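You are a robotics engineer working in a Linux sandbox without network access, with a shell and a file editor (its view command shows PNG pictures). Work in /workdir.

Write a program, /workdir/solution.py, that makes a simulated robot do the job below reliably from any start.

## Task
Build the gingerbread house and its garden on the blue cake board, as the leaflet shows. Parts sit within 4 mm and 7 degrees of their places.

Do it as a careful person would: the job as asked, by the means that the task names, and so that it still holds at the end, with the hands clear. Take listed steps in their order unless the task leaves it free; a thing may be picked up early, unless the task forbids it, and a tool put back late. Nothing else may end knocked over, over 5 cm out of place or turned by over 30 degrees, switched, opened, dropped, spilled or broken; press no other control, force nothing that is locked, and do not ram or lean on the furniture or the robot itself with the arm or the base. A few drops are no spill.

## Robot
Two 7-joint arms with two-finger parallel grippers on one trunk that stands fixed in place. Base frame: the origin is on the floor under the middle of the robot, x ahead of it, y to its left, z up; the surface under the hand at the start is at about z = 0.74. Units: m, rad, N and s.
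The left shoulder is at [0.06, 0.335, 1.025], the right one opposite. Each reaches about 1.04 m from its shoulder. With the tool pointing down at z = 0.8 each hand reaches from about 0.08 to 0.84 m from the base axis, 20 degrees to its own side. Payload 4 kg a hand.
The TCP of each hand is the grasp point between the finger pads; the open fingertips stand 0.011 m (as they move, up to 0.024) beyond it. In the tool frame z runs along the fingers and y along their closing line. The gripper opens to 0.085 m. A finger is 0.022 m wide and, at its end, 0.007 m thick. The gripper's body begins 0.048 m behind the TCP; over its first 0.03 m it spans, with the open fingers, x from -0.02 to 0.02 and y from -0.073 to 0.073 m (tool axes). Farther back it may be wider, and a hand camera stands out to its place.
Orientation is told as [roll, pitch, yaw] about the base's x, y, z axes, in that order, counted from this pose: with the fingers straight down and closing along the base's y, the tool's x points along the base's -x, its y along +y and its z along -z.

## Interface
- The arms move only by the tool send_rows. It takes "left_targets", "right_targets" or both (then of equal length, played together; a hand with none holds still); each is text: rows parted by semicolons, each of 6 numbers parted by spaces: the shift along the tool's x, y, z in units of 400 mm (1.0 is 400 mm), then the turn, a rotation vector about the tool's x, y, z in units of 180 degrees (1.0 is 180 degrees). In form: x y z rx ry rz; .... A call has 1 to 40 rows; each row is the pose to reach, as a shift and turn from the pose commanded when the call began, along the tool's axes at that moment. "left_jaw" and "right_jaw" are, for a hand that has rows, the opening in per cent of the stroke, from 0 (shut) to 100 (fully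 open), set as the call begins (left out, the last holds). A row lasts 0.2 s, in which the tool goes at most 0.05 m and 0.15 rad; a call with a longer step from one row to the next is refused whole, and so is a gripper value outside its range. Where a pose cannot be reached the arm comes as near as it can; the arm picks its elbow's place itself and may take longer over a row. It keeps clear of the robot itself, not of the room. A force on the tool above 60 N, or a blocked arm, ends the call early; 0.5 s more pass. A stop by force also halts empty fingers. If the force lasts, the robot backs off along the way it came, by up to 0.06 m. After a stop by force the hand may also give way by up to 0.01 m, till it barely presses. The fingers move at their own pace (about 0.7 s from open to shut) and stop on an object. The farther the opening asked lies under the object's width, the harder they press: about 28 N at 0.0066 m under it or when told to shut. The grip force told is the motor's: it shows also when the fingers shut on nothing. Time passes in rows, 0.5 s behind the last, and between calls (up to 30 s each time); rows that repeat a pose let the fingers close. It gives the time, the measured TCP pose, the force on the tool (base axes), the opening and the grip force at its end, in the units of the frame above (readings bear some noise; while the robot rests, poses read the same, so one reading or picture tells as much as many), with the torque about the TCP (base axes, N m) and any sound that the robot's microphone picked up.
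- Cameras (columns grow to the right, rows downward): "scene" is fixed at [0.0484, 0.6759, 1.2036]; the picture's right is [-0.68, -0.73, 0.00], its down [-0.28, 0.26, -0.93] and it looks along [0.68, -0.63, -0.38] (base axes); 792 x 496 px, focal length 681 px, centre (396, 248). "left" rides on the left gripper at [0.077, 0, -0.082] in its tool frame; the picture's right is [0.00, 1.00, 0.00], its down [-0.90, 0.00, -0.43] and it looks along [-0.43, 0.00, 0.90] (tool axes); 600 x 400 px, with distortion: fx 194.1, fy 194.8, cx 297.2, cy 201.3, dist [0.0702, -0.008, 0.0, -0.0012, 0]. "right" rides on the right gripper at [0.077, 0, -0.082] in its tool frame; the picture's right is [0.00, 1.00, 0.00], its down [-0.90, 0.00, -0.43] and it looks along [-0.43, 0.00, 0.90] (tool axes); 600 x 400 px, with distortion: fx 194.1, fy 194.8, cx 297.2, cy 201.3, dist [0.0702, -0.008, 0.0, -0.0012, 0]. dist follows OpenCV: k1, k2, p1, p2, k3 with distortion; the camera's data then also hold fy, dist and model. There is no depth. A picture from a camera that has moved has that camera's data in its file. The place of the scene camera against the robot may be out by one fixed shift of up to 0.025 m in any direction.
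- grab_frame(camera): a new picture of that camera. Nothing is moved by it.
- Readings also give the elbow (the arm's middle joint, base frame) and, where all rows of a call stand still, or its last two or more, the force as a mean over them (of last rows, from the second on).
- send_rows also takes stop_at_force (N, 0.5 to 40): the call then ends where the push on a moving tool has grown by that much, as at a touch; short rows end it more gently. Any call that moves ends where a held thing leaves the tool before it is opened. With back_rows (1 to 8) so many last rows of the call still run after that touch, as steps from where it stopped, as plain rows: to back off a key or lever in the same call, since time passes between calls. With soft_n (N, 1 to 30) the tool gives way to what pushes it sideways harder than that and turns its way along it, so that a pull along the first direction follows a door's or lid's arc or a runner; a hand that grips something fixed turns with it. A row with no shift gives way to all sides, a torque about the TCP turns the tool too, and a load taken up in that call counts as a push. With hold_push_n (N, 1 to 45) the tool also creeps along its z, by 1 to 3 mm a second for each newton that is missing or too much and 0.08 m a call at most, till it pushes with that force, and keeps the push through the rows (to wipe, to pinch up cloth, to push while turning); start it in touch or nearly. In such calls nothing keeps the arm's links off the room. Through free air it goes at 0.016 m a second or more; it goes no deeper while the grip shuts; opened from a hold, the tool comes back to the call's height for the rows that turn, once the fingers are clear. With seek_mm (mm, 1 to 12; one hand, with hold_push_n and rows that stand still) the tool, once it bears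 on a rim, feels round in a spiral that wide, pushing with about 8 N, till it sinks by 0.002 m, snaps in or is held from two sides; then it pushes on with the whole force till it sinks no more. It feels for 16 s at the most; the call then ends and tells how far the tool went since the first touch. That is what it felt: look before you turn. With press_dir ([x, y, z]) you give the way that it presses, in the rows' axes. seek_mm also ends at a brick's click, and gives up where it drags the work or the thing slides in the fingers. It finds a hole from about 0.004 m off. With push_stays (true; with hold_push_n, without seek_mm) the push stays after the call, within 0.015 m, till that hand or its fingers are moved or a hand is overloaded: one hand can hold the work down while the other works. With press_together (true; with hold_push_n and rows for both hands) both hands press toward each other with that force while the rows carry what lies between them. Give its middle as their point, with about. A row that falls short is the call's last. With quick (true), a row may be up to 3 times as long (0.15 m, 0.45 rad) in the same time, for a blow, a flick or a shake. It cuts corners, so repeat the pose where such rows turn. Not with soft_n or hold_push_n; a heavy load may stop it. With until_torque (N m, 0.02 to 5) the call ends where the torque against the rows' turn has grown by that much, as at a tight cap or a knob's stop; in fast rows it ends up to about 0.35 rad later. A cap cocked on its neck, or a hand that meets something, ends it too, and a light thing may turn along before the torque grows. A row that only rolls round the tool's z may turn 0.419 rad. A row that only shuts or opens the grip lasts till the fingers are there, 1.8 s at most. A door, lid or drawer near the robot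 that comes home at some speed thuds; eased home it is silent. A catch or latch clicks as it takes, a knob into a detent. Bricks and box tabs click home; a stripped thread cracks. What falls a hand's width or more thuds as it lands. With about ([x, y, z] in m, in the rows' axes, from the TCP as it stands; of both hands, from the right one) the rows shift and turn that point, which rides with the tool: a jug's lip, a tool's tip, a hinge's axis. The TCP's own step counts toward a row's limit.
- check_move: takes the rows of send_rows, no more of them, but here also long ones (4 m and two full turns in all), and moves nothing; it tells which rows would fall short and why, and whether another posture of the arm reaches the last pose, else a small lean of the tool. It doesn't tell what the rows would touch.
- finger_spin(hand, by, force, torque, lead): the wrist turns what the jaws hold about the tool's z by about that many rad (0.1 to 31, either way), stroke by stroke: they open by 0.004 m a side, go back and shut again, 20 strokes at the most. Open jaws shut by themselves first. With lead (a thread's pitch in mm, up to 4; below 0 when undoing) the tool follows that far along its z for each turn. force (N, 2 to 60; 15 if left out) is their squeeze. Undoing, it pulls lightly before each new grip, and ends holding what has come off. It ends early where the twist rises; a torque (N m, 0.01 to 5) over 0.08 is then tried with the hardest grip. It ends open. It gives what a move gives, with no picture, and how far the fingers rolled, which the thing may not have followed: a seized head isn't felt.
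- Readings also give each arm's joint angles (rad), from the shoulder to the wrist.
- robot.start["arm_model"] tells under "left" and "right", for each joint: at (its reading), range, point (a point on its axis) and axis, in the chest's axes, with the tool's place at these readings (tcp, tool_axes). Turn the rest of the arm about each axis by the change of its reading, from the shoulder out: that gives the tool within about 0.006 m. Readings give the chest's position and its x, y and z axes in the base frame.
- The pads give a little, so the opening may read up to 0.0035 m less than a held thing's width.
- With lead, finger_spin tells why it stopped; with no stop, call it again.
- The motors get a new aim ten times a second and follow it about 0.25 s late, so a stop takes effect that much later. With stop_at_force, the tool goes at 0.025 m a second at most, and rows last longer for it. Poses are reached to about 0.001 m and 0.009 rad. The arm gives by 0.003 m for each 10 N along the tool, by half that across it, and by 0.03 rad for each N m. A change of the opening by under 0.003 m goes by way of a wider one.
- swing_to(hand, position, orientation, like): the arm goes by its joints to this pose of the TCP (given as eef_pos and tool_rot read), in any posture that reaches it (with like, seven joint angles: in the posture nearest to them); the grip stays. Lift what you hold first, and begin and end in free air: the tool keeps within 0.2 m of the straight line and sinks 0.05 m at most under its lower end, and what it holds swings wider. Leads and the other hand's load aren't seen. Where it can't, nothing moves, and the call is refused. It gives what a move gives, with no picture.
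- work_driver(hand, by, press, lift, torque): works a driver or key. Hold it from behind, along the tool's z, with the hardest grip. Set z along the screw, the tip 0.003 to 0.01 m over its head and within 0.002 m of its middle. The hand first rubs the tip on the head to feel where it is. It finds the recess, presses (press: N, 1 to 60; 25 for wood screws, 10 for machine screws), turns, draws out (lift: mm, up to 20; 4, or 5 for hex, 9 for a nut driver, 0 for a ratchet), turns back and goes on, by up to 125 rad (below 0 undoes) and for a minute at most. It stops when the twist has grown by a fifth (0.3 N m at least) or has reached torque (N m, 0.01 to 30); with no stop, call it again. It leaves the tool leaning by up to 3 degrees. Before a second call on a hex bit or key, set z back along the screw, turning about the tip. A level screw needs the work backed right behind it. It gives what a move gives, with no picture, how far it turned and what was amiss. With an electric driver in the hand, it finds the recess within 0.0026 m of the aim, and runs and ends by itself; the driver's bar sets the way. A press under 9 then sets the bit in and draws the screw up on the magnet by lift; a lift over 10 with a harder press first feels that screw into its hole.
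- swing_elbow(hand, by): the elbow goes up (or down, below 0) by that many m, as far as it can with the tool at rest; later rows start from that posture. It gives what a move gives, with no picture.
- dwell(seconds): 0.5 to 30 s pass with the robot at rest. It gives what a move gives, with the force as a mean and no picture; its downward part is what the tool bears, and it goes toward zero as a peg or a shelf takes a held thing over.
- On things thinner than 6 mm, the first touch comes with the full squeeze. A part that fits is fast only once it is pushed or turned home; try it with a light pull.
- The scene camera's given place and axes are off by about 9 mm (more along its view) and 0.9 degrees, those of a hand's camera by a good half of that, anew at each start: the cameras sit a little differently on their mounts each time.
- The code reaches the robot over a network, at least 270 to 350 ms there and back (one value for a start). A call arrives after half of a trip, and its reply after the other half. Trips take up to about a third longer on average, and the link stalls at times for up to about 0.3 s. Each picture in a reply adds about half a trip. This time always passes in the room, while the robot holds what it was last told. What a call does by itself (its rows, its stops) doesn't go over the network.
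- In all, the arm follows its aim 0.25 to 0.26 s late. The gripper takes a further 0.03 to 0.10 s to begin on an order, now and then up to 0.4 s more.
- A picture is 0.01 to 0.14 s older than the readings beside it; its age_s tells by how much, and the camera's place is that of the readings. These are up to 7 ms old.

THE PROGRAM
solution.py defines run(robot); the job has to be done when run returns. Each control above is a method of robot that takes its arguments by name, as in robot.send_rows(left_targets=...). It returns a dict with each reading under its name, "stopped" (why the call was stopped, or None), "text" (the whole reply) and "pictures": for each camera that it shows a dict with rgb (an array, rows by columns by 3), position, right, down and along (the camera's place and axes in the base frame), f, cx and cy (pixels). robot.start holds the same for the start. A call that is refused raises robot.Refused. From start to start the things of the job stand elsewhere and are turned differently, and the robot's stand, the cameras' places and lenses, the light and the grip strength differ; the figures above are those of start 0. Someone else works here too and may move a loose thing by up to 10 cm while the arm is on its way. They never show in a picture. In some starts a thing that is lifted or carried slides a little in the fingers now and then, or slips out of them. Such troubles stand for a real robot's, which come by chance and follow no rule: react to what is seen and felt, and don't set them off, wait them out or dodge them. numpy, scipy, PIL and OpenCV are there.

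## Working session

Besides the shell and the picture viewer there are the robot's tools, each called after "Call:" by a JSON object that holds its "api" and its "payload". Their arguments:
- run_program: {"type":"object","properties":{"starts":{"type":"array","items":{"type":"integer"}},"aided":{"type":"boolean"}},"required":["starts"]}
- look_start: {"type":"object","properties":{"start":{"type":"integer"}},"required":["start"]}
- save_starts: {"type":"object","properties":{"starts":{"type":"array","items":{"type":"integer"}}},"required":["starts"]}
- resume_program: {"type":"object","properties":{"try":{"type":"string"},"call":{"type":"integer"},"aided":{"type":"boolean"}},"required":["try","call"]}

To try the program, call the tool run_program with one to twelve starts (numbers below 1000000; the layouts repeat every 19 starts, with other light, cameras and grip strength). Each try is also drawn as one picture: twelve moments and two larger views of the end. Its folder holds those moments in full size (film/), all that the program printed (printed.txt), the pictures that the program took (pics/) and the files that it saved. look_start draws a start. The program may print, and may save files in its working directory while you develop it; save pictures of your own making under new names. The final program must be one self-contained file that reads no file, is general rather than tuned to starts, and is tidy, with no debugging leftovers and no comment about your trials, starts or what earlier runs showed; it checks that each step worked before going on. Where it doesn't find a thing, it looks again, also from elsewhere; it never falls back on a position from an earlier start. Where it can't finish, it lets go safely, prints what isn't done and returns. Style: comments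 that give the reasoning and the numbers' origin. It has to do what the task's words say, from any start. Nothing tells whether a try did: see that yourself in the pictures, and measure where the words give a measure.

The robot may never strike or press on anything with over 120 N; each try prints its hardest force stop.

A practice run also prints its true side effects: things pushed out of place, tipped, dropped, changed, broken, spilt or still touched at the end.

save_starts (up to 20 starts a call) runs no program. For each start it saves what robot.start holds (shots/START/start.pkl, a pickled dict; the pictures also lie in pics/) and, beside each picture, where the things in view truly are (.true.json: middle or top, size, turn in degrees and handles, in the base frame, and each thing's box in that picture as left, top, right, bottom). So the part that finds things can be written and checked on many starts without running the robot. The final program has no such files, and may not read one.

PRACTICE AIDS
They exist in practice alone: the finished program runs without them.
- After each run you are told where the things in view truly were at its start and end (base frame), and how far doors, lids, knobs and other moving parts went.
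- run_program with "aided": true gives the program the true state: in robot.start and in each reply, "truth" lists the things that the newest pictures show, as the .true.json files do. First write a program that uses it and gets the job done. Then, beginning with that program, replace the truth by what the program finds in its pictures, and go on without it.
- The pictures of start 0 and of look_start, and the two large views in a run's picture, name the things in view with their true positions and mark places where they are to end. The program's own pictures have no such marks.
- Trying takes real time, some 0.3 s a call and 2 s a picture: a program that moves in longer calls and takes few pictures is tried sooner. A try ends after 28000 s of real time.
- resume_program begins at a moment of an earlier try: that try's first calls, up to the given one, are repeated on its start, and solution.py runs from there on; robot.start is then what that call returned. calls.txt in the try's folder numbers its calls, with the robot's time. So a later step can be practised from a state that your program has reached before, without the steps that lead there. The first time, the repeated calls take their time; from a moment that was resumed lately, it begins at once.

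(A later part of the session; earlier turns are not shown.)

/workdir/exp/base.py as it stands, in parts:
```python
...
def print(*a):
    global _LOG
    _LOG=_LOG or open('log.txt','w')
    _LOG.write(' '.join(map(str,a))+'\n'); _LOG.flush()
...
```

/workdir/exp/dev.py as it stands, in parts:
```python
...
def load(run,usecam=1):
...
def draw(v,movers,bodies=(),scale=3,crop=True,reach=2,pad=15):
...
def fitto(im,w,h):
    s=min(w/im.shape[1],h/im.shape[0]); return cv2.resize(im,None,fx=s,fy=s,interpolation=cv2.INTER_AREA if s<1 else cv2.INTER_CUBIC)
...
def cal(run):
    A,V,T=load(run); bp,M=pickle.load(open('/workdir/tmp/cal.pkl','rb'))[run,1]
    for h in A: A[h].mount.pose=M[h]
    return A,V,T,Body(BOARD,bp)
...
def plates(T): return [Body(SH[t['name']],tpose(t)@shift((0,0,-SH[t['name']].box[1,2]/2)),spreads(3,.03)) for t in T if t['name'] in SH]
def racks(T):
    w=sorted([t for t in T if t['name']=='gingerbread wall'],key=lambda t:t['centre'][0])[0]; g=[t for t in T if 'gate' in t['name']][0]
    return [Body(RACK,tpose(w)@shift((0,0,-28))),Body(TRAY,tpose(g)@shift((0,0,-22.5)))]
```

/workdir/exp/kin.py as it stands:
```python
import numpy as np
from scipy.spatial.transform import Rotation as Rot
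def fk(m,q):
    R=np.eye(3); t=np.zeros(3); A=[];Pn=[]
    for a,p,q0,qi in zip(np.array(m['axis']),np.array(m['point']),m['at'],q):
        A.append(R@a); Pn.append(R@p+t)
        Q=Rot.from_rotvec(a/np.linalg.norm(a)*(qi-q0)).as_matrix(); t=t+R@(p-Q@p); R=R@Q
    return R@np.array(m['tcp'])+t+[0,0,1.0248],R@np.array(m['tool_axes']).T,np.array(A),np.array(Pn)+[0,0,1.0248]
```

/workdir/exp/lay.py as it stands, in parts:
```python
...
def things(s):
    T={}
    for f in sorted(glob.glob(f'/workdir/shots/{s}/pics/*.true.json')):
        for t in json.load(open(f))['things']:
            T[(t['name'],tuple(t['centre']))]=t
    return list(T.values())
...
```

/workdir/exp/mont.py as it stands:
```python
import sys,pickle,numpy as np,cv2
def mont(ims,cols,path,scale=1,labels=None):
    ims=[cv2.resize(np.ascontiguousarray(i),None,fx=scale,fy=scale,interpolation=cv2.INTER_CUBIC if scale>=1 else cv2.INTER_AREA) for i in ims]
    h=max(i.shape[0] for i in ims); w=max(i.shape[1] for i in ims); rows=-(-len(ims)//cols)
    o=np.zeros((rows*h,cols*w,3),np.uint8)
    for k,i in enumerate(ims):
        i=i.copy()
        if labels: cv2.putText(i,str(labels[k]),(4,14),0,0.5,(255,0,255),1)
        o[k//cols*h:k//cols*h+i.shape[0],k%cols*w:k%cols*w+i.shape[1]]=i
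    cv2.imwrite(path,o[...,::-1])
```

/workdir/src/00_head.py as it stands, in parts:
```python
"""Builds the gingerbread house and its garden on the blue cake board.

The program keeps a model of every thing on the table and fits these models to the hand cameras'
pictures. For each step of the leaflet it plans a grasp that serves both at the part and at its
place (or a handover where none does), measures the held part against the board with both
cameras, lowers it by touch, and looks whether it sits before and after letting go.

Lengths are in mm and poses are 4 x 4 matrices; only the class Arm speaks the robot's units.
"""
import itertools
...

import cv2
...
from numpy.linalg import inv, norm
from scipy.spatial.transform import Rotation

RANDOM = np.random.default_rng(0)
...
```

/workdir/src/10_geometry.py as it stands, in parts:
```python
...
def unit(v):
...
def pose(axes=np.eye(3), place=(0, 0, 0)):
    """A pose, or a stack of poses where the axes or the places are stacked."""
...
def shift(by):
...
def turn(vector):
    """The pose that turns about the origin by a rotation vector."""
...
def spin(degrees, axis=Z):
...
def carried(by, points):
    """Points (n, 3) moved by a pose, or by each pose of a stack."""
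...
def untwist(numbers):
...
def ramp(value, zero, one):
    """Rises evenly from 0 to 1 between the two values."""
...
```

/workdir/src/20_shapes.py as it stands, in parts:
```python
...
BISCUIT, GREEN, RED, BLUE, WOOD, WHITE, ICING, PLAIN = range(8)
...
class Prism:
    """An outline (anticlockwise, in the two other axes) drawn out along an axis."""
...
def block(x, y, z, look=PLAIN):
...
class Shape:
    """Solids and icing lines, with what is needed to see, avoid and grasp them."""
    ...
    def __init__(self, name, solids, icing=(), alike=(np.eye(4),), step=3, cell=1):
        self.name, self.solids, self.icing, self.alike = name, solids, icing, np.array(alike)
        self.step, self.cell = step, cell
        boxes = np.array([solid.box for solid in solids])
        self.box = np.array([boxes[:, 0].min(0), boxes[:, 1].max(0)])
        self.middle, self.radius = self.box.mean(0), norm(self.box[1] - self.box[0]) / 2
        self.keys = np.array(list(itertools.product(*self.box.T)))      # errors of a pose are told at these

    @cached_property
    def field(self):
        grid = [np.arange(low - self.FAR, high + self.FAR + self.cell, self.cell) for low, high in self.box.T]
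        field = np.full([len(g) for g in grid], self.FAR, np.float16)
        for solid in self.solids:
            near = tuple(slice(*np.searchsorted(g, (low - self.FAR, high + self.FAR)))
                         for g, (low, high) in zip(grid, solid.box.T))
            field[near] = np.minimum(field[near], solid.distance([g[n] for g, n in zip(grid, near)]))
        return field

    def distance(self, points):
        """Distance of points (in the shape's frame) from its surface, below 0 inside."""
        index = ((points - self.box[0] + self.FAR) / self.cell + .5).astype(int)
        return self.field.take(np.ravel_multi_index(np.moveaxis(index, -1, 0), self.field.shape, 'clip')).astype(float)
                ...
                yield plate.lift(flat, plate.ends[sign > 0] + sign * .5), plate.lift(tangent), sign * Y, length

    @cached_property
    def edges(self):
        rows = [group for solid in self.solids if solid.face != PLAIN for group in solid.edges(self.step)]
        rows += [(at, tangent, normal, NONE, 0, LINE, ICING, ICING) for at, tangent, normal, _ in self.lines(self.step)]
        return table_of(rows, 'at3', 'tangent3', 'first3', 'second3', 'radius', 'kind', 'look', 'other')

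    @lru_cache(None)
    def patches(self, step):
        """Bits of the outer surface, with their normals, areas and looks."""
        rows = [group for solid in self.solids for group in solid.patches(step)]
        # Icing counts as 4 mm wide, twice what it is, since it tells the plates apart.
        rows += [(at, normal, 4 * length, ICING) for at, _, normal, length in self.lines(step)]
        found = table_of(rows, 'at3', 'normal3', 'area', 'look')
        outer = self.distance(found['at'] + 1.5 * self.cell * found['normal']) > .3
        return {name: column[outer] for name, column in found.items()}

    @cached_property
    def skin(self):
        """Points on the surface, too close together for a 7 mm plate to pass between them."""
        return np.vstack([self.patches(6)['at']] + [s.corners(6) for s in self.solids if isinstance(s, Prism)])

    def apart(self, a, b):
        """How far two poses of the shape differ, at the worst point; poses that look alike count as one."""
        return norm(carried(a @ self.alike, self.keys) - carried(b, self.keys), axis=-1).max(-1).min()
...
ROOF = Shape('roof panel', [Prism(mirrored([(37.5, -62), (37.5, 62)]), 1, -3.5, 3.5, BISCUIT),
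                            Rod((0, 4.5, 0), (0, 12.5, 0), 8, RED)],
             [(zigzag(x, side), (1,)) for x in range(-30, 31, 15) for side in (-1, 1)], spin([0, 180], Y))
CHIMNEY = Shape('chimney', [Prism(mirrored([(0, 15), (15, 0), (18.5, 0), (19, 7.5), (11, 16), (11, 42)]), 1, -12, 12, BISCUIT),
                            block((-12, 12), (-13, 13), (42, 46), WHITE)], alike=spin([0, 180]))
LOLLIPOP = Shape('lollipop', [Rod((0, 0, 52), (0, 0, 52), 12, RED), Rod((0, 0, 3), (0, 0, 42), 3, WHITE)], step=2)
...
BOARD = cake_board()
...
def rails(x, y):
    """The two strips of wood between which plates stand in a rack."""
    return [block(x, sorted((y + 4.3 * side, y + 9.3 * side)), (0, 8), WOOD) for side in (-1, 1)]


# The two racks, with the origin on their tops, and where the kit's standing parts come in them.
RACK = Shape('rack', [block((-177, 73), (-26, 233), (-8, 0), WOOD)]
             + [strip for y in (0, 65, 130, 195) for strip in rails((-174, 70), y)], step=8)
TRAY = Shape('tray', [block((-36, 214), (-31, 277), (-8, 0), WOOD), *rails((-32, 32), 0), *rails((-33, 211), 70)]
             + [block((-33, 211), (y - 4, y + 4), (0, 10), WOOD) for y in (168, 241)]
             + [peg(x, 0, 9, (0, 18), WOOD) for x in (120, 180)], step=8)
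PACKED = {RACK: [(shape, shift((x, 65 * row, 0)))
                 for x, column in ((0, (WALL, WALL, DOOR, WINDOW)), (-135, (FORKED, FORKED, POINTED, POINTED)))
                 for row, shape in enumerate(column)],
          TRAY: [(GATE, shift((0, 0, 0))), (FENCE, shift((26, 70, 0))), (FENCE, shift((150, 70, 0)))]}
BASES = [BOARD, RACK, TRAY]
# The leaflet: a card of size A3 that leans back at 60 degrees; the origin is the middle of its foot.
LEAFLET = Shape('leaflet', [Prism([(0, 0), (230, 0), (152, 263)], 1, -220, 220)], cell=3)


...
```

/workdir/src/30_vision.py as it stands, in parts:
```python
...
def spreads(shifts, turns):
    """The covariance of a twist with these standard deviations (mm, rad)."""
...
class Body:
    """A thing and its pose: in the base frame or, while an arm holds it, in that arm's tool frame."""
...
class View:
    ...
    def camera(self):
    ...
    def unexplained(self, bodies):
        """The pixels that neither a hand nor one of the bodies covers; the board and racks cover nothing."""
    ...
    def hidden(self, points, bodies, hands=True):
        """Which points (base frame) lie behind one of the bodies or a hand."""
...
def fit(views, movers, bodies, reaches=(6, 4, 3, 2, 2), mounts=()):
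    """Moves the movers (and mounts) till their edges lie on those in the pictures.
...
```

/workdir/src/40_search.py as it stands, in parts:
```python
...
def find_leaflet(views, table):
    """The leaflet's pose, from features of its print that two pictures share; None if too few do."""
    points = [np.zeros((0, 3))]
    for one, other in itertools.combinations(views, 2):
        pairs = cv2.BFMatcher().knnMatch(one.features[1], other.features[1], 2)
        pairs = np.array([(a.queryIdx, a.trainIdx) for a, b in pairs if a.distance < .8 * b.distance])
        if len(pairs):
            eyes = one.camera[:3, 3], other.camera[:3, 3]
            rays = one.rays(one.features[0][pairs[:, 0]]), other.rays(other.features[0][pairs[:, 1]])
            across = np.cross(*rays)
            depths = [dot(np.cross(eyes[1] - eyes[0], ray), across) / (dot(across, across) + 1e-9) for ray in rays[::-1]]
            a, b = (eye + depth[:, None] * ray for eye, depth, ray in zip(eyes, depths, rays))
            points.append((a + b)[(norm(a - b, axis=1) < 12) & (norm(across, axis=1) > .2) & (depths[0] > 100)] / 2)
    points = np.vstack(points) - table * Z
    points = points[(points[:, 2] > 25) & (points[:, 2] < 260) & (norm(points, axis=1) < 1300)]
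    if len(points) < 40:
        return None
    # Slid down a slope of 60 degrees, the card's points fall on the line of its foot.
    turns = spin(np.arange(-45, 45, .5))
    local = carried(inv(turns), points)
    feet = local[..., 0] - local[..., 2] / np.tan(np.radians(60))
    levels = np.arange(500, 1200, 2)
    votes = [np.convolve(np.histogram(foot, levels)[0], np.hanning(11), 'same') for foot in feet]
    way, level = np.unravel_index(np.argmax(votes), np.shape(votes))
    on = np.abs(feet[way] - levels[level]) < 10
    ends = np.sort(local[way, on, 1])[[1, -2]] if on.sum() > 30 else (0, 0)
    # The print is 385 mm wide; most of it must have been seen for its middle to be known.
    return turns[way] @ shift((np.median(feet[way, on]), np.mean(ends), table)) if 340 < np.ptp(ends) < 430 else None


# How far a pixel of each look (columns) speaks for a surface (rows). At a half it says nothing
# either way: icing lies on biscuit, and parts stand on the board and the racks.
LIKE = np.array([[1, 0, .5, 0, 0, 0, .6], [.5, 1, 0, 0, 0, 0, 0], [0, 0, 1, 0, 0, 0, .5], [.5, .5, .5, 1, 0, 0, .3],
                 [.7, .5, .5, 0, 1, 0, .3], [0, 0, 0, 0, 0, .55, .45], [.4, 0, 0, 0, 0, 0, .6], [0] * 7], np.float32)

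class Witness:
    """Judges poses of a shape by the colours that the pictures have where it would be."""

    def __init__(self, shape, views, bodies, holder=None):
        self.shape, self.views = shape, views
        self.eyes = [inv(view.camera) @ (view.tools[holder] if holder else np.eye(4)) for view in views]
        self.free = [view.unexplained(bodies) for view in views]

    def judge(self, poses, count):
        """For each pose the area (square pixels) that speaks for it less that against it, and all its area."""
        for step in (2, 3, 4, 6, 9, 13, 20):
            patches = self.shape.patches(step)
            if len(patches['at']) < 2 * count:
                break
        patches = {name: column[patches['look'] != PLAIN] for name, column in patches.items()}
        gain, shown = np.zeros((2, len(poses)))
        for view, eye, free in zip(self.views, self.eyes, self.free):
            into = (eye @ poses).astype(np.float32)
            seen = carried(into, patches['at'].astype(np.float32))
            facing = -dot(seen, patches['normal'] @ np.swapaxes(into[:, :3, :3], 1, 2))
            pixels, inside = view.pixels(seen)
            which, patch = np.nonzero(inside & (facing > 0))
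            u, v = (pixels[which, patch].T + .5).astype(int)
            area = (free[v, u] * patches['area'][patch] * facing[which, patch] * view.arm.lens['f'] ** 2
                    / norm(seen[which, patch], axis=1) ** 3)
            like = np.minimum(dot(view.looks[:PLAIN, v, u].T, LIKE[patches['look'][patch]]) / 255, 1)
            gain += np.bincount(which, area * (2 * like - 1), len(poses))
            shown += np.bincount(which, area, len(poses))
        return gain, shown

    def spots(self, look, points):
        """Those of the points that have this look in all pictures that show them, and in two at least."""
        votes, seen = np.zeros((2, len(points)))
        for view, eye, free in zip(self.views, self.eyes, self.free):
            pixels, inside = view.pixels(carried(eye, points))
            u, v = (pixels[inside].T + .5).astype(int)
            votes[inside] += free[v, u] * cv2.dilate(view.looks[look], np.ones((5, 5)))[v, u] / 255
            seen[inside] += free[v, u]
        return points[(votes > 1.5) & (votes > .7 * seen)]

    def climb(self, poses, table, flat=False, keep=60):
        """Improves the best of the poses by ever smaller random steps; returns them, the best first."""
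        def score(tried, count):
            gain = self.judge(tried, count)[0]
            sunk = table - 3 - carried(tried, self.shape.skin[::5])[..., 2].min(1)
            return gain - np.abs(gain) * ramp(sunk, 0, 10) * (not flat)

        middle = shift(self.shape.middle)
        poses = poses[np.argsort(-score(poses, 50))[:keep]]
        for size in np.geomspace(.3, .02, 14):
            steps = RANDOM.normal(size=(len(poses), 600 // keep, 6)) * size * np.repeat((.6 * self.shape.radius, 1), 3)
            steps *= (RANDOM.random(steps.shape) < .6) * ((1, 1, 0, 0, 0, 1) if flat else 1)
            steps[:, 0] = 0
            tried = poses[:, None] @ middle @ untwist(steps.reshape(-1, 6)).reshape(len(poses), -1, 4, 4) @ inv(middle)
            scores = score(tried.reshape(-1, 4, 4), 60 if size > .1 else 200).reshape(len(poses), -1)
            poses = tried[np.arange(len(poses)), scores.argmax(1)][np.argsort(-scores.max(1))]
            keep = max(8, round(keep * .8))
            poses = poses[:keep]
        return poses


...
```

```bash
cd /workdir; python - <<'E'
p='src/40_search.py'; s=open(p).read()
s=s[:s.index('class Witness:')]+'''class Witness:
    """Judges poses of a shape by the colours that the pictures have where it would be."""

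    def __init__(self, shape, views, bodies, holder=None):
        self.shape = shape
        self.sights = [(view, inv(view.camera) @ (view.tools[holder] if holder else np.eye(4)), view.unexplained(bodies))
                       for view in views]

    def judge(self, poses, count=600):
        """For each pose the area (square pixels) that speaks for it less that against it, and all its area."""
        at, normal, look, each = self.shape.sample(count)
        gain, shown = np.zeros((2, len(poses)))
        for view, eye, free in self.sights:
            into = (eye @ poses).astype(np.float32)
            seen = carried(into, at)
            facing = -np.einsum('nij,ni->nj', into[:, :3, :3], into[:, :3, 3]) @ normal.T - dot(at, normal)
            which, patch = np.nonzero(facing > 0)
            seen = seen[which, patch]
            pixels, inside = view.pixels(seen)
            u, v = ((pixels.T + .5) * inside).astype(int)
            area = (inside & free[v, u]) * facing[which, patch] * each * view.arm.lens['f'] ** 2 / dot(seen, seen) ** 1.5
            gain += np.bincount(which, area * (view.likes[v, u, look[patch]] / 127.5 - 1), len(poses))
            shown += np.bincount(which, area, len(poses))
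        return gain, shown

    def spots(self, look, points):
        """Which points have this look in the pictures that show them, of which there must be two."""
        votes, seen = np.zeros((2, len(points)))
        for view, eye, free in self.sights:
            pixels, inside = view.pixels(carried(eye.astype(np.float32), points.astype(np.float32)))
            u, v = (pixels[inside].T + .5).astype(int)
            votes[inside] += free[v, u] * cv2.dilate(view.looks[look], np.ones((3, 3)))[v, u] / 255
            seen[inside] += free[v, u]
        return (votes > 1.5) & (votes > .65 * seen)

    def climb(self, poses, floor=-np.inf, keep=50):
        """Improves the best of the poses by ever smaller random steps; returns the best few."""
        flat = self.shape in BASES

        def score(tried, count):
            gain = self.judge(tried, count)[0]
            sunk = floor - 3 - carried(tried, self.shape.sample(100)[0])[..., 2].min(1)
            return gain - np.abs(gain) * ramp(sunk, 0, 10)

        middle = shift(self.shape.middle)
        poses = poses[np.argsort(-score(poses, 100))[:keep]]
        for size in np.geomspace(.3, .02, 8 if flat else 14):
            steps = RANDOM.normal(size=(len(poses), 400 // keep, 6)) * size * np.repeat((.6 * self.shape.radius, 1), 3)
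            steps *= (RANDOM.random(steps.shape) < .6) * ((1, 1, 0, 0, 0, 1) if flat else 1)
            steps[:, 0] = 0
            tried = poses[:, None] @ middle @ untwist(steps.reshape(-1, 6)).reshape(len(poses), -1, 4, 4) @ inv(middle)
            scores = score(tried.reshape(-1, 4, 4), 100 if size > .1 else 300).reshape(len(poses), -1)
            poses = tried[np.arange(len(poses)), scores.argmax(1)][np.argsort(-scores.max(1))]
            keep = max(6, round(keep * .8))
            poses = poses[:keep]
        return poses


def nearest_views(views, point, count):
    """The views that have the point in plain sight, the nearest first."""
    showing = [view for view in views
               if view.pixels(carried(inv(view.camera), point[None]))[1][0] and not view.hidden(point[None], [])[0]]
    return sorted(showing, key=lambda view: norm(view.camera[:3, 3] - point))[:count]


def guesses(shape, look, spots, count=2000):
    """Random poses that put a patch of this look on one of the spots: upright, lying, or any way."""
    rests = np.array([np.eye(4), spin(90, X), spin(-90, X), spin(90, Y)])[RANDOM.integers(4, size=count)]
    leans = turn(RANDOM.normal(size=(count, 3)) * RANDOM.choice((.02, .2, 1), (count, 1)))
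    turns = spin(RANDOM.uniform(0, 360, count)) @ (np.eye(4) if shape in BASES else leans @ rests)
    at, normal, looks, _ = shape.sample(600)
    anchors = RANDOM.choice(at[(looks == look) & ((normal[:, 2] > .9) | (shape not in BASES))], count)
    return shift(RANDOM.choice(spots, count)) @ turns @ shift(-anchors)


def sightings(shape, views, bodies, low, high, floor):
    """Yields, for the largest unexplained blobs of the shape's colour between two corners, the
    poses that explain the blob best and the views that show it."""
    look = RED if shape in (ROOF, LOLLIPOP) else shape.solids[0].face
    grid = np.stack(np.meshgrid(*map(np.arange, low, high, (6, 6, 6))), -1)
    spots = Witness(shape, views, bodies).spots(look, grid.reshape(-1, 3)).reshape(grid.shape[:3])
    blobs = ndimage.label(ndimage.maximum_filter(spots, 5 if shape in BASES else 3))[0] * spots
    sizes = np.bincount(blobs[spots])
    for blob in np.argsort(-sizes)[:4]:
        if sizes[blob] > sizes.max() / (4 if shape in BASES else 20):
            points = grid[blobs == blob]
            near = nearest_views(views, np.median(points, axis=0), 5)
            if len(near) > 1:
                yield Witness(shape, near, bodies).climb(guesses(shape, look, points), floor), near


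def credit(body, views, bodies):
    """How well the pictures bear out a body's pose: its colours' share for less against, and its area."""
    gain, shown = Witness(body.shape, views, [b for b in bodies if b is not body], body.arm).judge(body.pose[None])
    return gain[0] / max(shown[0], 1), shown[0]


def search(shape, views, bodies, low, high, floor):
    """Looks for a part between two corners; returns it as a body, or None."""
    best, found = 0, None
    for poses, near in sightings(shape, views, bodies, low, high, floor):
        for k, at in enumerate(poses):
            if all(shape.apart(at, other) > 4 for other in poses[:k]):
                body = Body(shape, at, spreads(4, .1))
                _, share = fit(near, [body], bodies, (5, 4, 3, 2))[0]
                colours, area = credit(body, near, bodies)
                body.note = share, colours, area
                if share > .35 and colours > .35 and share * colours * area ** .2 > best:
                    best, found = share * colours * area ** .2, body
    return found


def search_base(shape, views, bodies, table):
    """Looks for the board or a rack on the table; returns it as a body, or None."""
    top = table - shape.box[0, 2]
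    best, found = 0, None
    for poses, near in sightings(shape, views, bodies, (250, -750, top), (1050, 750, top + 1), -np.inf):
        # The slabs are nearly square, so each quarter turn is tried; beads or packed parts tell the right one.
        centre = shift(shape.solids[0].box.mean(0))
        for quarter in spin([0, 90, 180, 270]):
            body = Body(shape, poses[0] @ centre @ quarter @ inv(centre), spreads((15, 15, 1), (.002, .002, .08)))
            _, share = fit(near, [body], bodies, (12, 8, 6, 4, 3, 2))[0]
            packed = [credit(Body(part, body.pose @ at), near, bodies)[0] for part, at in PACKED.get(shape, ())]
            worth = share * max(credit(body, near, bodies)[0], 0) * (1 + np.mean(packed or [0]))
            body.note = share, credit(body, near, bodies)[0], np.mean(packed or [0])
            if worth > max(best, .1):
                best, found = worth, body
    return found
'''
open(p,'w').write(s)
p='src/20_shapes.py'; s=open(p).read()
s=s.replace('''    @cached_property
    def skin(self):''','''    @lru_cache(None)
    def sample(self, count):
        """So many patches that have a look, each standing for the same area: places, normals, looks, that area."""
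        patches = self.patches(self.step)
        area = np.cumsum(patches['area'] * (patches['look'] != PLAIN))
        taken = np.searchsorted(area, (np.arange(count) + RANDOM.random(count)) / count * area[-1])
        return *(patches[name][taken].astype(np.float32) for name in ('at', 'normal')), patches['look'][taken], area[-1] / count

    @cached_property
    def skin(self):''')
s=s.replace("(0, 8), WOOD) for side","(0, 8)) for side").replace("(0, 10), WOOD) for y","(0, 10)) for y").replace("(0, 18), WOOD) for x","(0, 18)) for x")
open(p,'w').write(s)
p='src/30_vision.py'; s=open(p).read()
s=s.replace('''    @cached_property
    def features(self):''','''    @cached_property
    def likes(self):
        return np.minimum(np.moveaxis(self.looks[:PLAIN], 0, -1) @ LIKE.T, 255).astype(np.uint8)

    @cached_property
    def features(self):''')
open(p,'w').write(s)
p='src/00_head.py'; s=open(p).read()
s=s.replace("from scipy.spatial","from scipy import ndimage\nfrom scipy.spatial")
open(p,'w').write(s)
E
cat > exp/s1.py <<'E'
from dev import *
import lay
ims=[]
for k in map(int,sys.argv[1:]):
    A,V,T,board=cal('007_start%d'%k); T=lay.things(k)
    V=[v for v in V if 'close' not in v.tag]; S=[v for v in V if v.tag=='survey']
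    t=time.time(); L=find_leaflet([V[j] for j in(0,1,2,3,6,7,9,10,12,18,20,21)],740); print(k,'leaf',None if L is None else L[:3,3],round(time.time()-t,1))
    B=[Body(LEAFLET,L)] if L is not None else []
    for sh in (BOARD,RACK,TRAY,ROOF,ROOF,LOLLIPOP,LOLLIPOP,CHIMNEY):
        t=time.time()
        b=search_base(sh,S,B,741) if sh in BASES else search(sh,S,B,(300,-650,744),(1000,700,790),740)
        if b is None: print(sh.name,'none'); continue
        B.append(b); B+=[Body(p,b.pose@a) for p,a in PACKED.get(sh,())]
        c=carried(b.pose,sh.middle[None])[0]
        tt=[np.array(x['centre'])*1000 for x in T if sh.name.split()[0] in x['name']]
        print(' ',sh.name,c.round(),'err',min([(c-x).round() for x in tt],key=norm) if tt else '','z',b.pose[:3,2],np.array(b.note),'t %.1f'%(time.time()-t))
    print('  packed err',np.array([min(q.shape.apart(q.pose,b.pose) for b in B if b.shape is q.shape) for q in plates(T)]).round())
    ims+=[fitto(draw(V[j],[b for b in B if b.shape is not LEAFLET],B,2,False),750,500) for j in (12,17)]
mont(ims,2,'../tmp/a.png')
E
cd exp; python s1.py 1 2 3
```

```text
1 leaf None 2.7
  cake board [595. 118. 754.] err [-0.  1.  2.] z [-0.  0.  1.] [0.91 0.74 0.  ] t 4.2
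  rack [566. 440. 748.] err  z [-0. -0.  1.] [0.74 0.82 0.16] t 8.1
  tray [ 566. -232.  754.] err  z [-0. -0.  1.] [0.81 0.85 0.49] t 7.9
  roof panel [ 732. -252.  764.] err [-0.  1.  1.] z [ 0.95  0.27 -0.17] [    0.87     0.77 12039.25] t 8.3
  roof panel [ 637. -161.  771.] err [0. 0. 1.] z [-0.99 -0.15 -0.  ] [    0.82     0.8  11314.38] t 11.2
  lollipop [ 560. -314.  758.] err [0. 1. 2.] z [ 0.67 -0.73  0.15] [  0.96   0.74 838.59] t 4.8
  lollipop [ 589. -258.  761.] err [1. 1. 1.] z [-0.88  0.48 -0.06] [  0.94   0.75 902.06] t 7.3
  chimney [ 567. -401.  753.] err  z [ 0.29 -0.96  0.05] [   0.76    0.75 1660.15] t 8.7
  packed err [4. 4. 4. 3. 3. 4. 4. 3. 3. 4. 4.]
2 leaf None 1.9
  cake board [709.  75. 754.] err [-1.  1.  2.] z [-0. -0.  1.] [0.89 0.84 0.  ] t 4.0
  rack [666. 394. 749.] err  z [-0.  0.  1.] [0.78 0.83 0.22] t 8.3
  tray [ 663. -238.  755.] err  z [-0. -0.  1.] [0.76 0.85 0.45] t 6.7
  roof panel [ 789. -295.  771.] err [0. 0. 1.] z [ 0.65  0.76 -0.  ] [    0.81     0.78 11371.86] t 7.6
  roof panel [ 714. -152.  771.] err [0. 0. 1.] z [-0.83  0.56 -0.  ] [    0.8      0.77 10211.49] t 7.0
  lollipop [ 567. -175.  758.] err [-1.  0.  2.] z [-0.35  0.93  0.11] [  0.88   0.71 732.17] t 5.4
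  lollipop [ 904. -161.  756.] err [-4. -0.  8.] z [-0.09  0.98 -0.2 ] [  0.7    0.47 250.09] t 5.1
  chimney [946.  22. 795.] err  z [0.77 0.09 0.63] [  0.43   0.77 830.67] t 9.2
  packed err [4. 4. 4. 4. 4. 4. 4. 4. 4. 4. 4.]
3 leaf None 2.4
  cake board [521.  20. 754.] err [-0. -0.  2.] z [-0. -0.  1.] [0.94 0.79 0.  ] t 4.2
  rack [544. 359. 748.] err  z [ 0. -0.  1.] [0.71 0.86 0.17] t 9.3
  tray [ 530. -327.  754.] err  z [-0. -0.  1.] [0.77 0.94 0.6 ] t 6.1
  roof panel [ 640. -470.  764.] err [-0. -1.  0.] z [-0.28  0.94  0.18] [    0.92     0.78 11806.1 ] t 8.7
  roof panel [ 613. -164.  763.] err [ 0. -1.  0.] z [-0.97  0.23 -0.  ] [    0.87     0.76 10302.51] t 6.4
  lollipop [ 517. -352.  757.] err [-1. -1.  1.] z [ 0.28 -0.95  0.16] [  0.97   0.79 851.34] t 5.6
  lollipop [ 371. -319.  753.] err [-1. -0.  1.] z [-1.   -0.07 -0.02] [  0.95   0.81 699.31] t 5.7
  chimney [ 698. -285.  768.] err  z [ 0.15 -0.18  0.97] [   0.72    0.51 1945.58] t 7.6
  packed err [2. 2. 3. 2. 3. 5. 3. 3. 2. 5. 4.]
```

View /workdir/tmp/a.png

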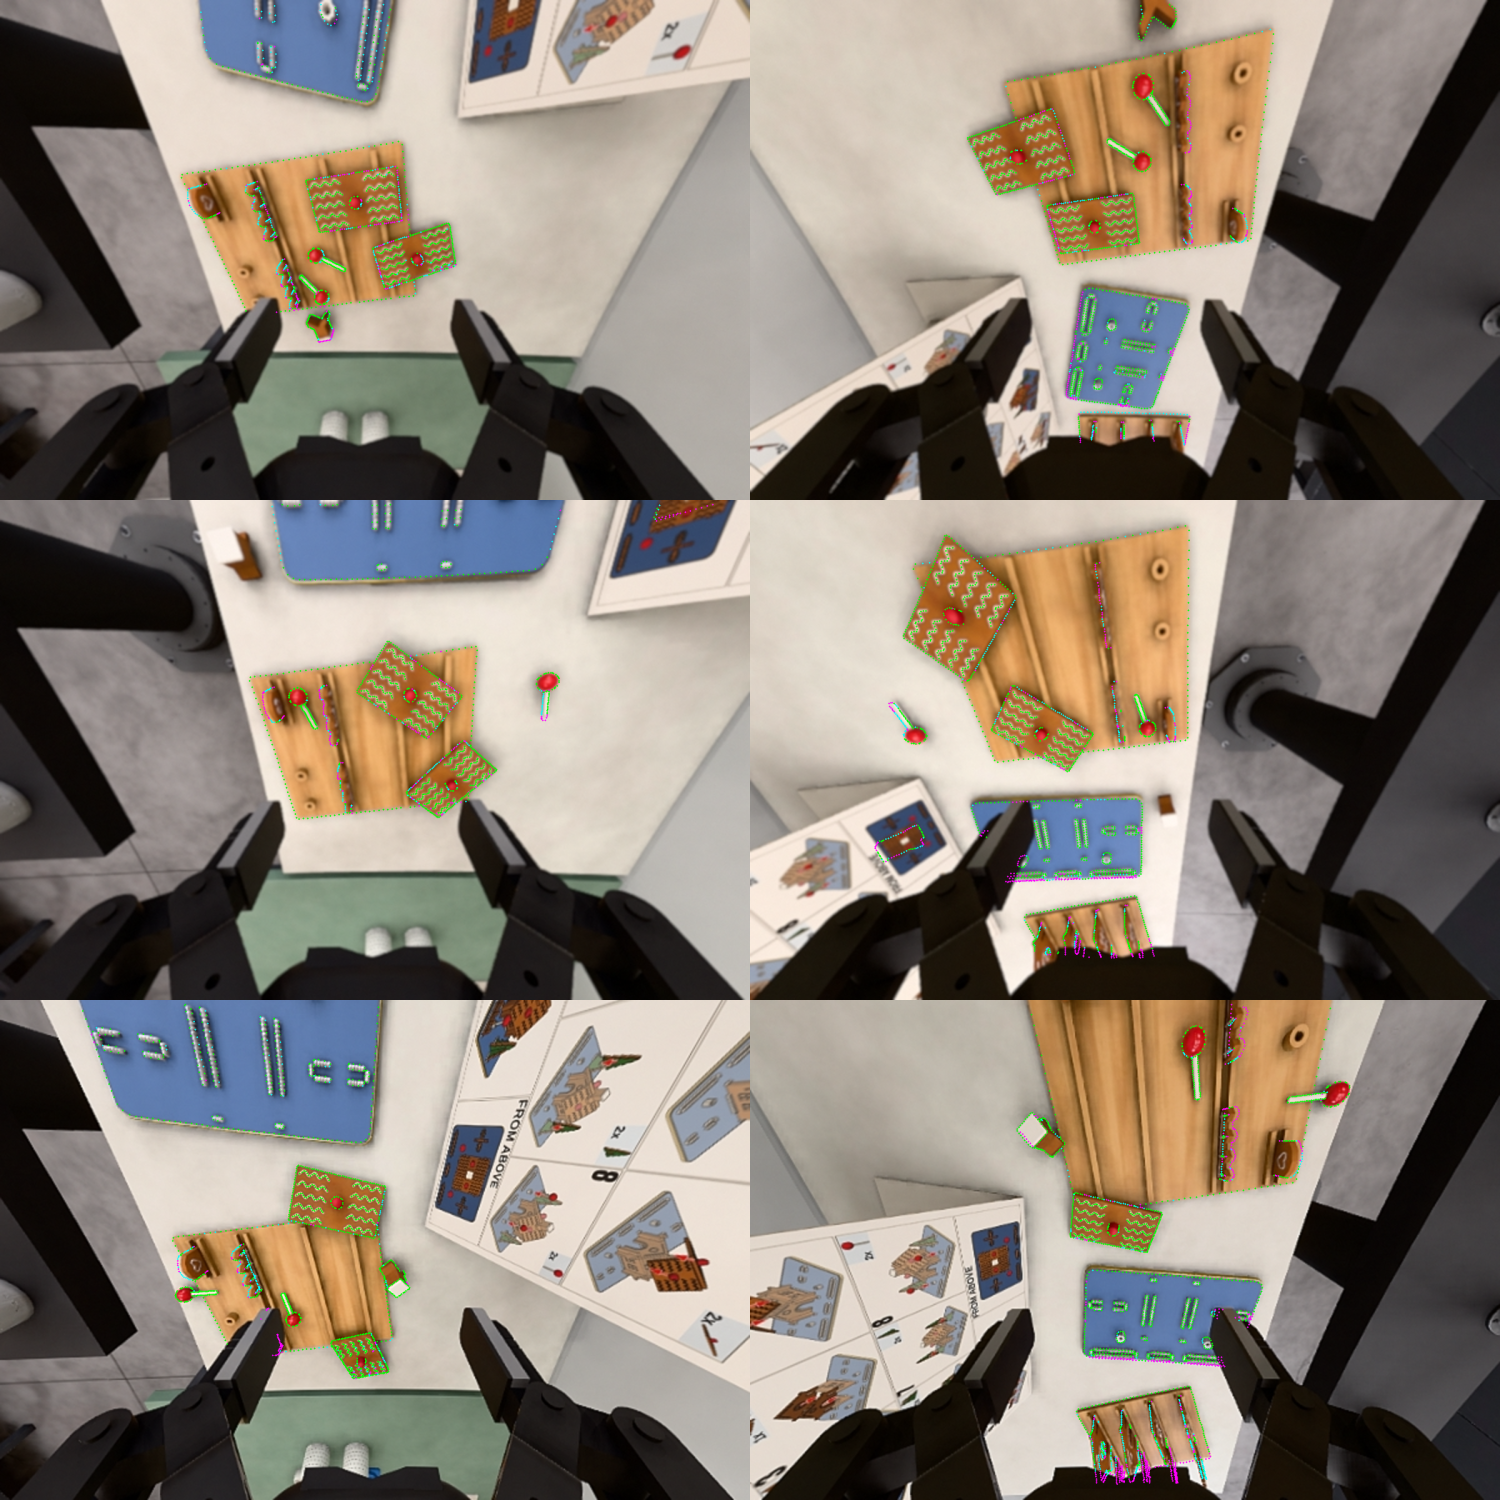

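```bash
cd /workdir/exp; cat > s2.py <<'E'
from dev import *
import lay
for k in (1,2,3,6,7,13,16,17):
    A,V,T,board=cal('007_start%d'%k); T=lay.things(k)
    S=[v for v in V if 'close' not in v.tag]
    P=plates(T); R=racks(T)
    for r in R: r.doubt=spreads((5,5,1),(.002,.002,.03))
    f=fit(S,R,P,(6,4,3,2,2))
    for r in R:
        o=[]
        for sh,a in PACKED[r.shape]:
            q=min((inv(r.pose@a)@p.pose for p in P if p.shape is sh),key=lambda m:norm(m[:3,3])); o.append(q[:3,3])
        print(k,r.shape.name,np.mean(o,0),np.std(o,0),r.pose[2,3].round(1),end=' | ')
    print(np.array(f)[:,1])
A,V,T,board=cal('007_start2')
import inspect
src=open('/workdir/src/40_search.py').read(); src=src[:src.index('# How far')].replace("    # The print is","    print(len(points),on.sum(),ends,np.sort(local[way,on,1])[[0,1,2,3,-4,-3,-2,-1]],way,levels[level])\n    # The print is"); exec(src)
for k in (1,2,3,7):
    A,V,T,board=cal('007_start%d'%k)
    print(find_leaflet([V[j] for j in(0,1,2,3,6,7,9,10,12,18,20,21)],740) is None)
E
python s2.py
```

```text
1 rack [ 1.42  3.8  -0.78] [0.13 0.42 0.25] 749.0 | 1 tray [ 0.81  2.84 -1.28] [0.22 0.09 0.27] 749.1 | [0.86 0.82]
2 rack [ 0.67  4.08 -0.87] [0.29 0.26 0.22] 749.1 | 2 tray [ 0.94  2.92 -1.78] [0.11 0.15 0.38] 749.8 | [0.9  0.77]
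3 rack [ 0.36  3.22 -0.32] [0.26 0.33 0.25] 748.7 | 3 tray [ 0.08  3.96 -1.03] [0.4  0.11 0.17] 748.8 | [0.84 0.72]
6 rack [ 0.63  3.77 -0.57] [0.28 0.19 0.29] 748.9 | 6 tray [ 0.53  3.77 -0.83] [0.38 0.18 0.41] 748.9 | [0.81 0.82]
7 rack [ 0.68  3.35 -0.36] [0.28 0.19 0.23] 748.6 | 7 tray [ 0.45  3.88 -1.24] [0.14 0.21 0.29] 749.1 | [0.84 0.7 ]
13 rack [ 0.5   3.35 -0.51] [0.3  0.13 0.26] 748.8 | 13 tray [ 0.44  3.2  -1.23] [0.03 0.3  0.22] 749.0 | [0.87 0.78]
16 rack [-0.31  2.97 -1.55] [0.17 0.3  0.35] 749.7 | 16 tray [ 0.56  3.17 -1.64] [0.39 0.24 0.31] 749.5 | [0.93 0.83]
17 rack [ 0.46  3.46 -0.99] [0.31 0.32 0.28] 749.1 | 17 tray [ 0.6   3.53 -1.35] [0.34 0.32 0.32] 749.3 | [0.89 0.82]
739 567 [-25.58 299.64] [-30.8  -25.58 -24.62 -22.64 299.36 299.36 299.64 302.53] 97 758
True
245 118 [-70.91 244.46] [-81.52 -70.91 -62.94 -61.19 242.21 244.26 244.46 245.99] 102 906
True
460 251 [-40.67 286.84] [-55.8  -40.67 -38.24 -35.88 286.7  286.79 286.84 287.24] 77 758
True
615 330 [-140.2   232.22] [-151.06 -140.2  -140.14 -139.65  229.89  230.5   232.22  236.9 ] 83 738
False
```

```bash
cd /workdir; python - <<'E'
p='src/20_shapes.py'; s=open(p).read()
s=s.replace("block((-177, 73), (-26, 233)","block((-177.5, 72.5), (-29.5, 229.5)").replace("block((-36, 214), (-31, 277)","block((-36.5, 213.5), (-34.5, 273.5)")
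s=s.replace('''# The leaflet: a card of size A3 that leans back at 60 degrees; the origin is the middle of its foot.
LEAFLET = Shape('leaflet', [Prism([(0, 0), (230, 0), (152, 263)], 1, -220, 220)], cell=3)
''','')
open(p,'w').write(s)
p='src/40_search.py'; s=open(p).read()
s=s.replace('''"""The leaflet's pose, from features of its print that two pictures share; None if too few do."""''','''"""The leaflet as a body, from features of its print that two pictures share; None if too few do."""''')
a=s.index("    # The print is 385"); b=s.index("# How far a pixel")
s=s[:a]+'''    # The print is 385 mm wide, with a margin of 20. What is not seen of it may lie on either side.
    return leaflet(turns[way] @ shift((np.median(feet[way, on]), np.mean(ends), table)),
                   max(410 - np.ptp(ends) / 2, 215)) if 280 < np.ptp(ends) < 430 else None


def leaflet(foot, half):
    """A card of size A3 that leans back at 60 degrees from the middle of its foot."""
    return Body(Shape('leaflet', [Prism([(0, 0), (230, 0), (152, 263)], 1, -half, half)], cell=3), foot)


'''+s[b:]
open(p,'w').write(s)
E
cd exp; cat > k1.py <<'E'
from dev import *
from kin import fk
for s in (0,1,5,9,14,18):
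    S=pickle.load(open(f'../shots/{s}/start.pkl','rb'))
    print(s,S['chest position'],[(S[h+'_joint angles'],S[h+'_eef_pos']) for h in('left','right')])
print(list(S)); M=S['arm_model']
for h,sg in (('left',1),('right',-1)):
  print(np.array(M[h]['point'])[:2]*1000)
  for q in ([0,.8,0,1.2,0,1.1,0],[.4,.9,0,.5,.7,1.,1.],[-.4,.3,0,1.9,-1.2,.6,-2.]):
    p,R,Ax,P=fk(M[h],q); p=p*1000; sh=np.array([60,335*sg,1025.]); z=R[:,2]; w=p-309.5*z; d=norm(w-sh); l=(w-sh)/d
    a=(420.8**2-314.3**2+d*d)/2/d; side=unit(np.cross(Z,l)); e=sh+a*l+np.sqrt(420.8**2-a*a)*np.cross(l,side); f=unit(w-e); hinge=unit(np.cross(f,z))
    print(h,q,'d',d.round(1),2*np.hypot(0,0)+np.sqrt(420.8**2+314.3**2+2*420.8*314.3*np.cos(q[3])).round(1),'q5',np.arctan2(z@side,z@np.cross(side,f)).round(2),'q6',np.arccos(z@f).round(2),'q7',np.arctan2(-hinge@R[:,0],-hinge@R[:,1]).round(2),'az',np.arctan2(l[1],l[0]).round(2),'elbow',e-P[3]*1000)
E
python k1.py
```

```text
0 [0.0, 0.0002, 1.0249] [([-0.014, 0.316, -0.634, 1.482, 0.188, 1.405, 2.513], [0.4345, 0.1508, 1.0658]), ([-0.572, 0.688, -1.11, 1.405, 0.613, 1.417, 2.609], [0.5414, -0.3164, 1.0003])]
1 [0.0001, -0.0001, 1.0248] [([-0.745, 0.482, -1.271, 1.559, 0.463, 1.443, 2.588], [0.4555, 0.2969, 1.0542]), ([-0.188, 0.534, -0.82, 1.396, 0.389, 1.375, 2.505], [0.5102, -0.1878, 1.0214])]
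5 [0.0001, -0.0, 1.0247] [([-0.157, 0.387, -0.51, 1.571, 0.197, 1.234, 2.756], [0.4865, 0.2425, 1.0031]), ([-0.415, 0.579, -1.089, 1.492, 0.517, 1.381, 2.438], [0.4952, -0.2242, 1.0146])]
9 [0.0001, -0.0, 1.0248] [([-0.054, 0.41, -0.503, 1.356, 0.195, 1.424, 2.7], [0.5027, 0.2063, 1.0579]), ([-0.412, 0.585, -1.045, 1.56, 0.518, 1.299, 2.438], [0.4934, -0.2282, 0.9879])]
14 [-0.0001, -0.0, 1.0248] [([-0.047, 0.365, -0.405, 1.429, 0.143, 1.375, 2.779], [0.4937, 0.2273, 1.0495]), ([-0.447, 0.569, -1.129, 1.468, 0.515, 1.426, 2.449], [0.4924, -0.2301, 1.0309])]
18 [-0.0001, 0.0, 1.0248] [([-0.161, 0.394, -0.539, 1.536, 0.208, 1.267, 2.735], [0.4893, 0.2368, 1.0126]), ([-0.161, 0.59, -0.813, 1.463, 0.436, 1.274, 2.447], [0.5143, -0.1763, 0.9787])]
['stopped', 'text', 'time', 'left_eef_pos', 'left_tool_rot', 'left_ft_force', 'left_moment', 'left_width', 'left_finger_force', 'left_joint angles', 'left_elbow', 'right_eef_pos', 'right_tool_rot', 'right_ft_force', 'right_moment', 'right_width', 'right_finger_force', 'right_joint angles', 'right_elbow', 'chest position', 'chest axes', 'pictures', 'arm_model']
[[  60.   330.  -128.4]
 [  59.1  335.3    0. ]]
left [0, 0.8, 0, 1.2, 0, 1.1, 0] d 609.8 609.7 q5 0.0 q6 1.1 q7 -0.01 az -0.01 elbow [ 0.19 -3.54  0.03]
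left [0.4, 0.9, 0, 0.5, 0.7, 1.0, 1.0] d 714.5 712.7 q5 0.7 q6 1.01 q7 1.0 az -0.41 elbow [-0.79 -3.76 -3.18]
left [-0.4, 0.3, 0, 1.9, -1.2, 0.6, -2.0] d 434.7 436.3 q5 -1.21 q6 0.59 q7 -2.0 az 0.38 elbow [ 1.54 -2.16  0.63]
[[  60.  -330.  -128.4]
 [  59.1 -335.3    0. ]]
right [0, 0.8, 0, 1.2, 0, 1.1, 0] d 609.6 609.7 q5 -0.0 q6 1.1 q7 0.01 az 0.01 elbow [0.07 3.7  0.16]
right [0.4, 0.9, 0, 0.5, 0.7, 1.0, 1.0] d 714.3 712.7 q5 -0.7 q6 1.01 q7 -1.0 az 0.41 elbow [-1.01  3.72 -2.89]
right [-0.4, 0.3, 0, 1.9, -1.2, 0.6, -2.0] d 434.9 436.3 q5 1.2 q6 0.59 q7 2.01 az -0.38 elbow [1.6  2.29 0.64]
```

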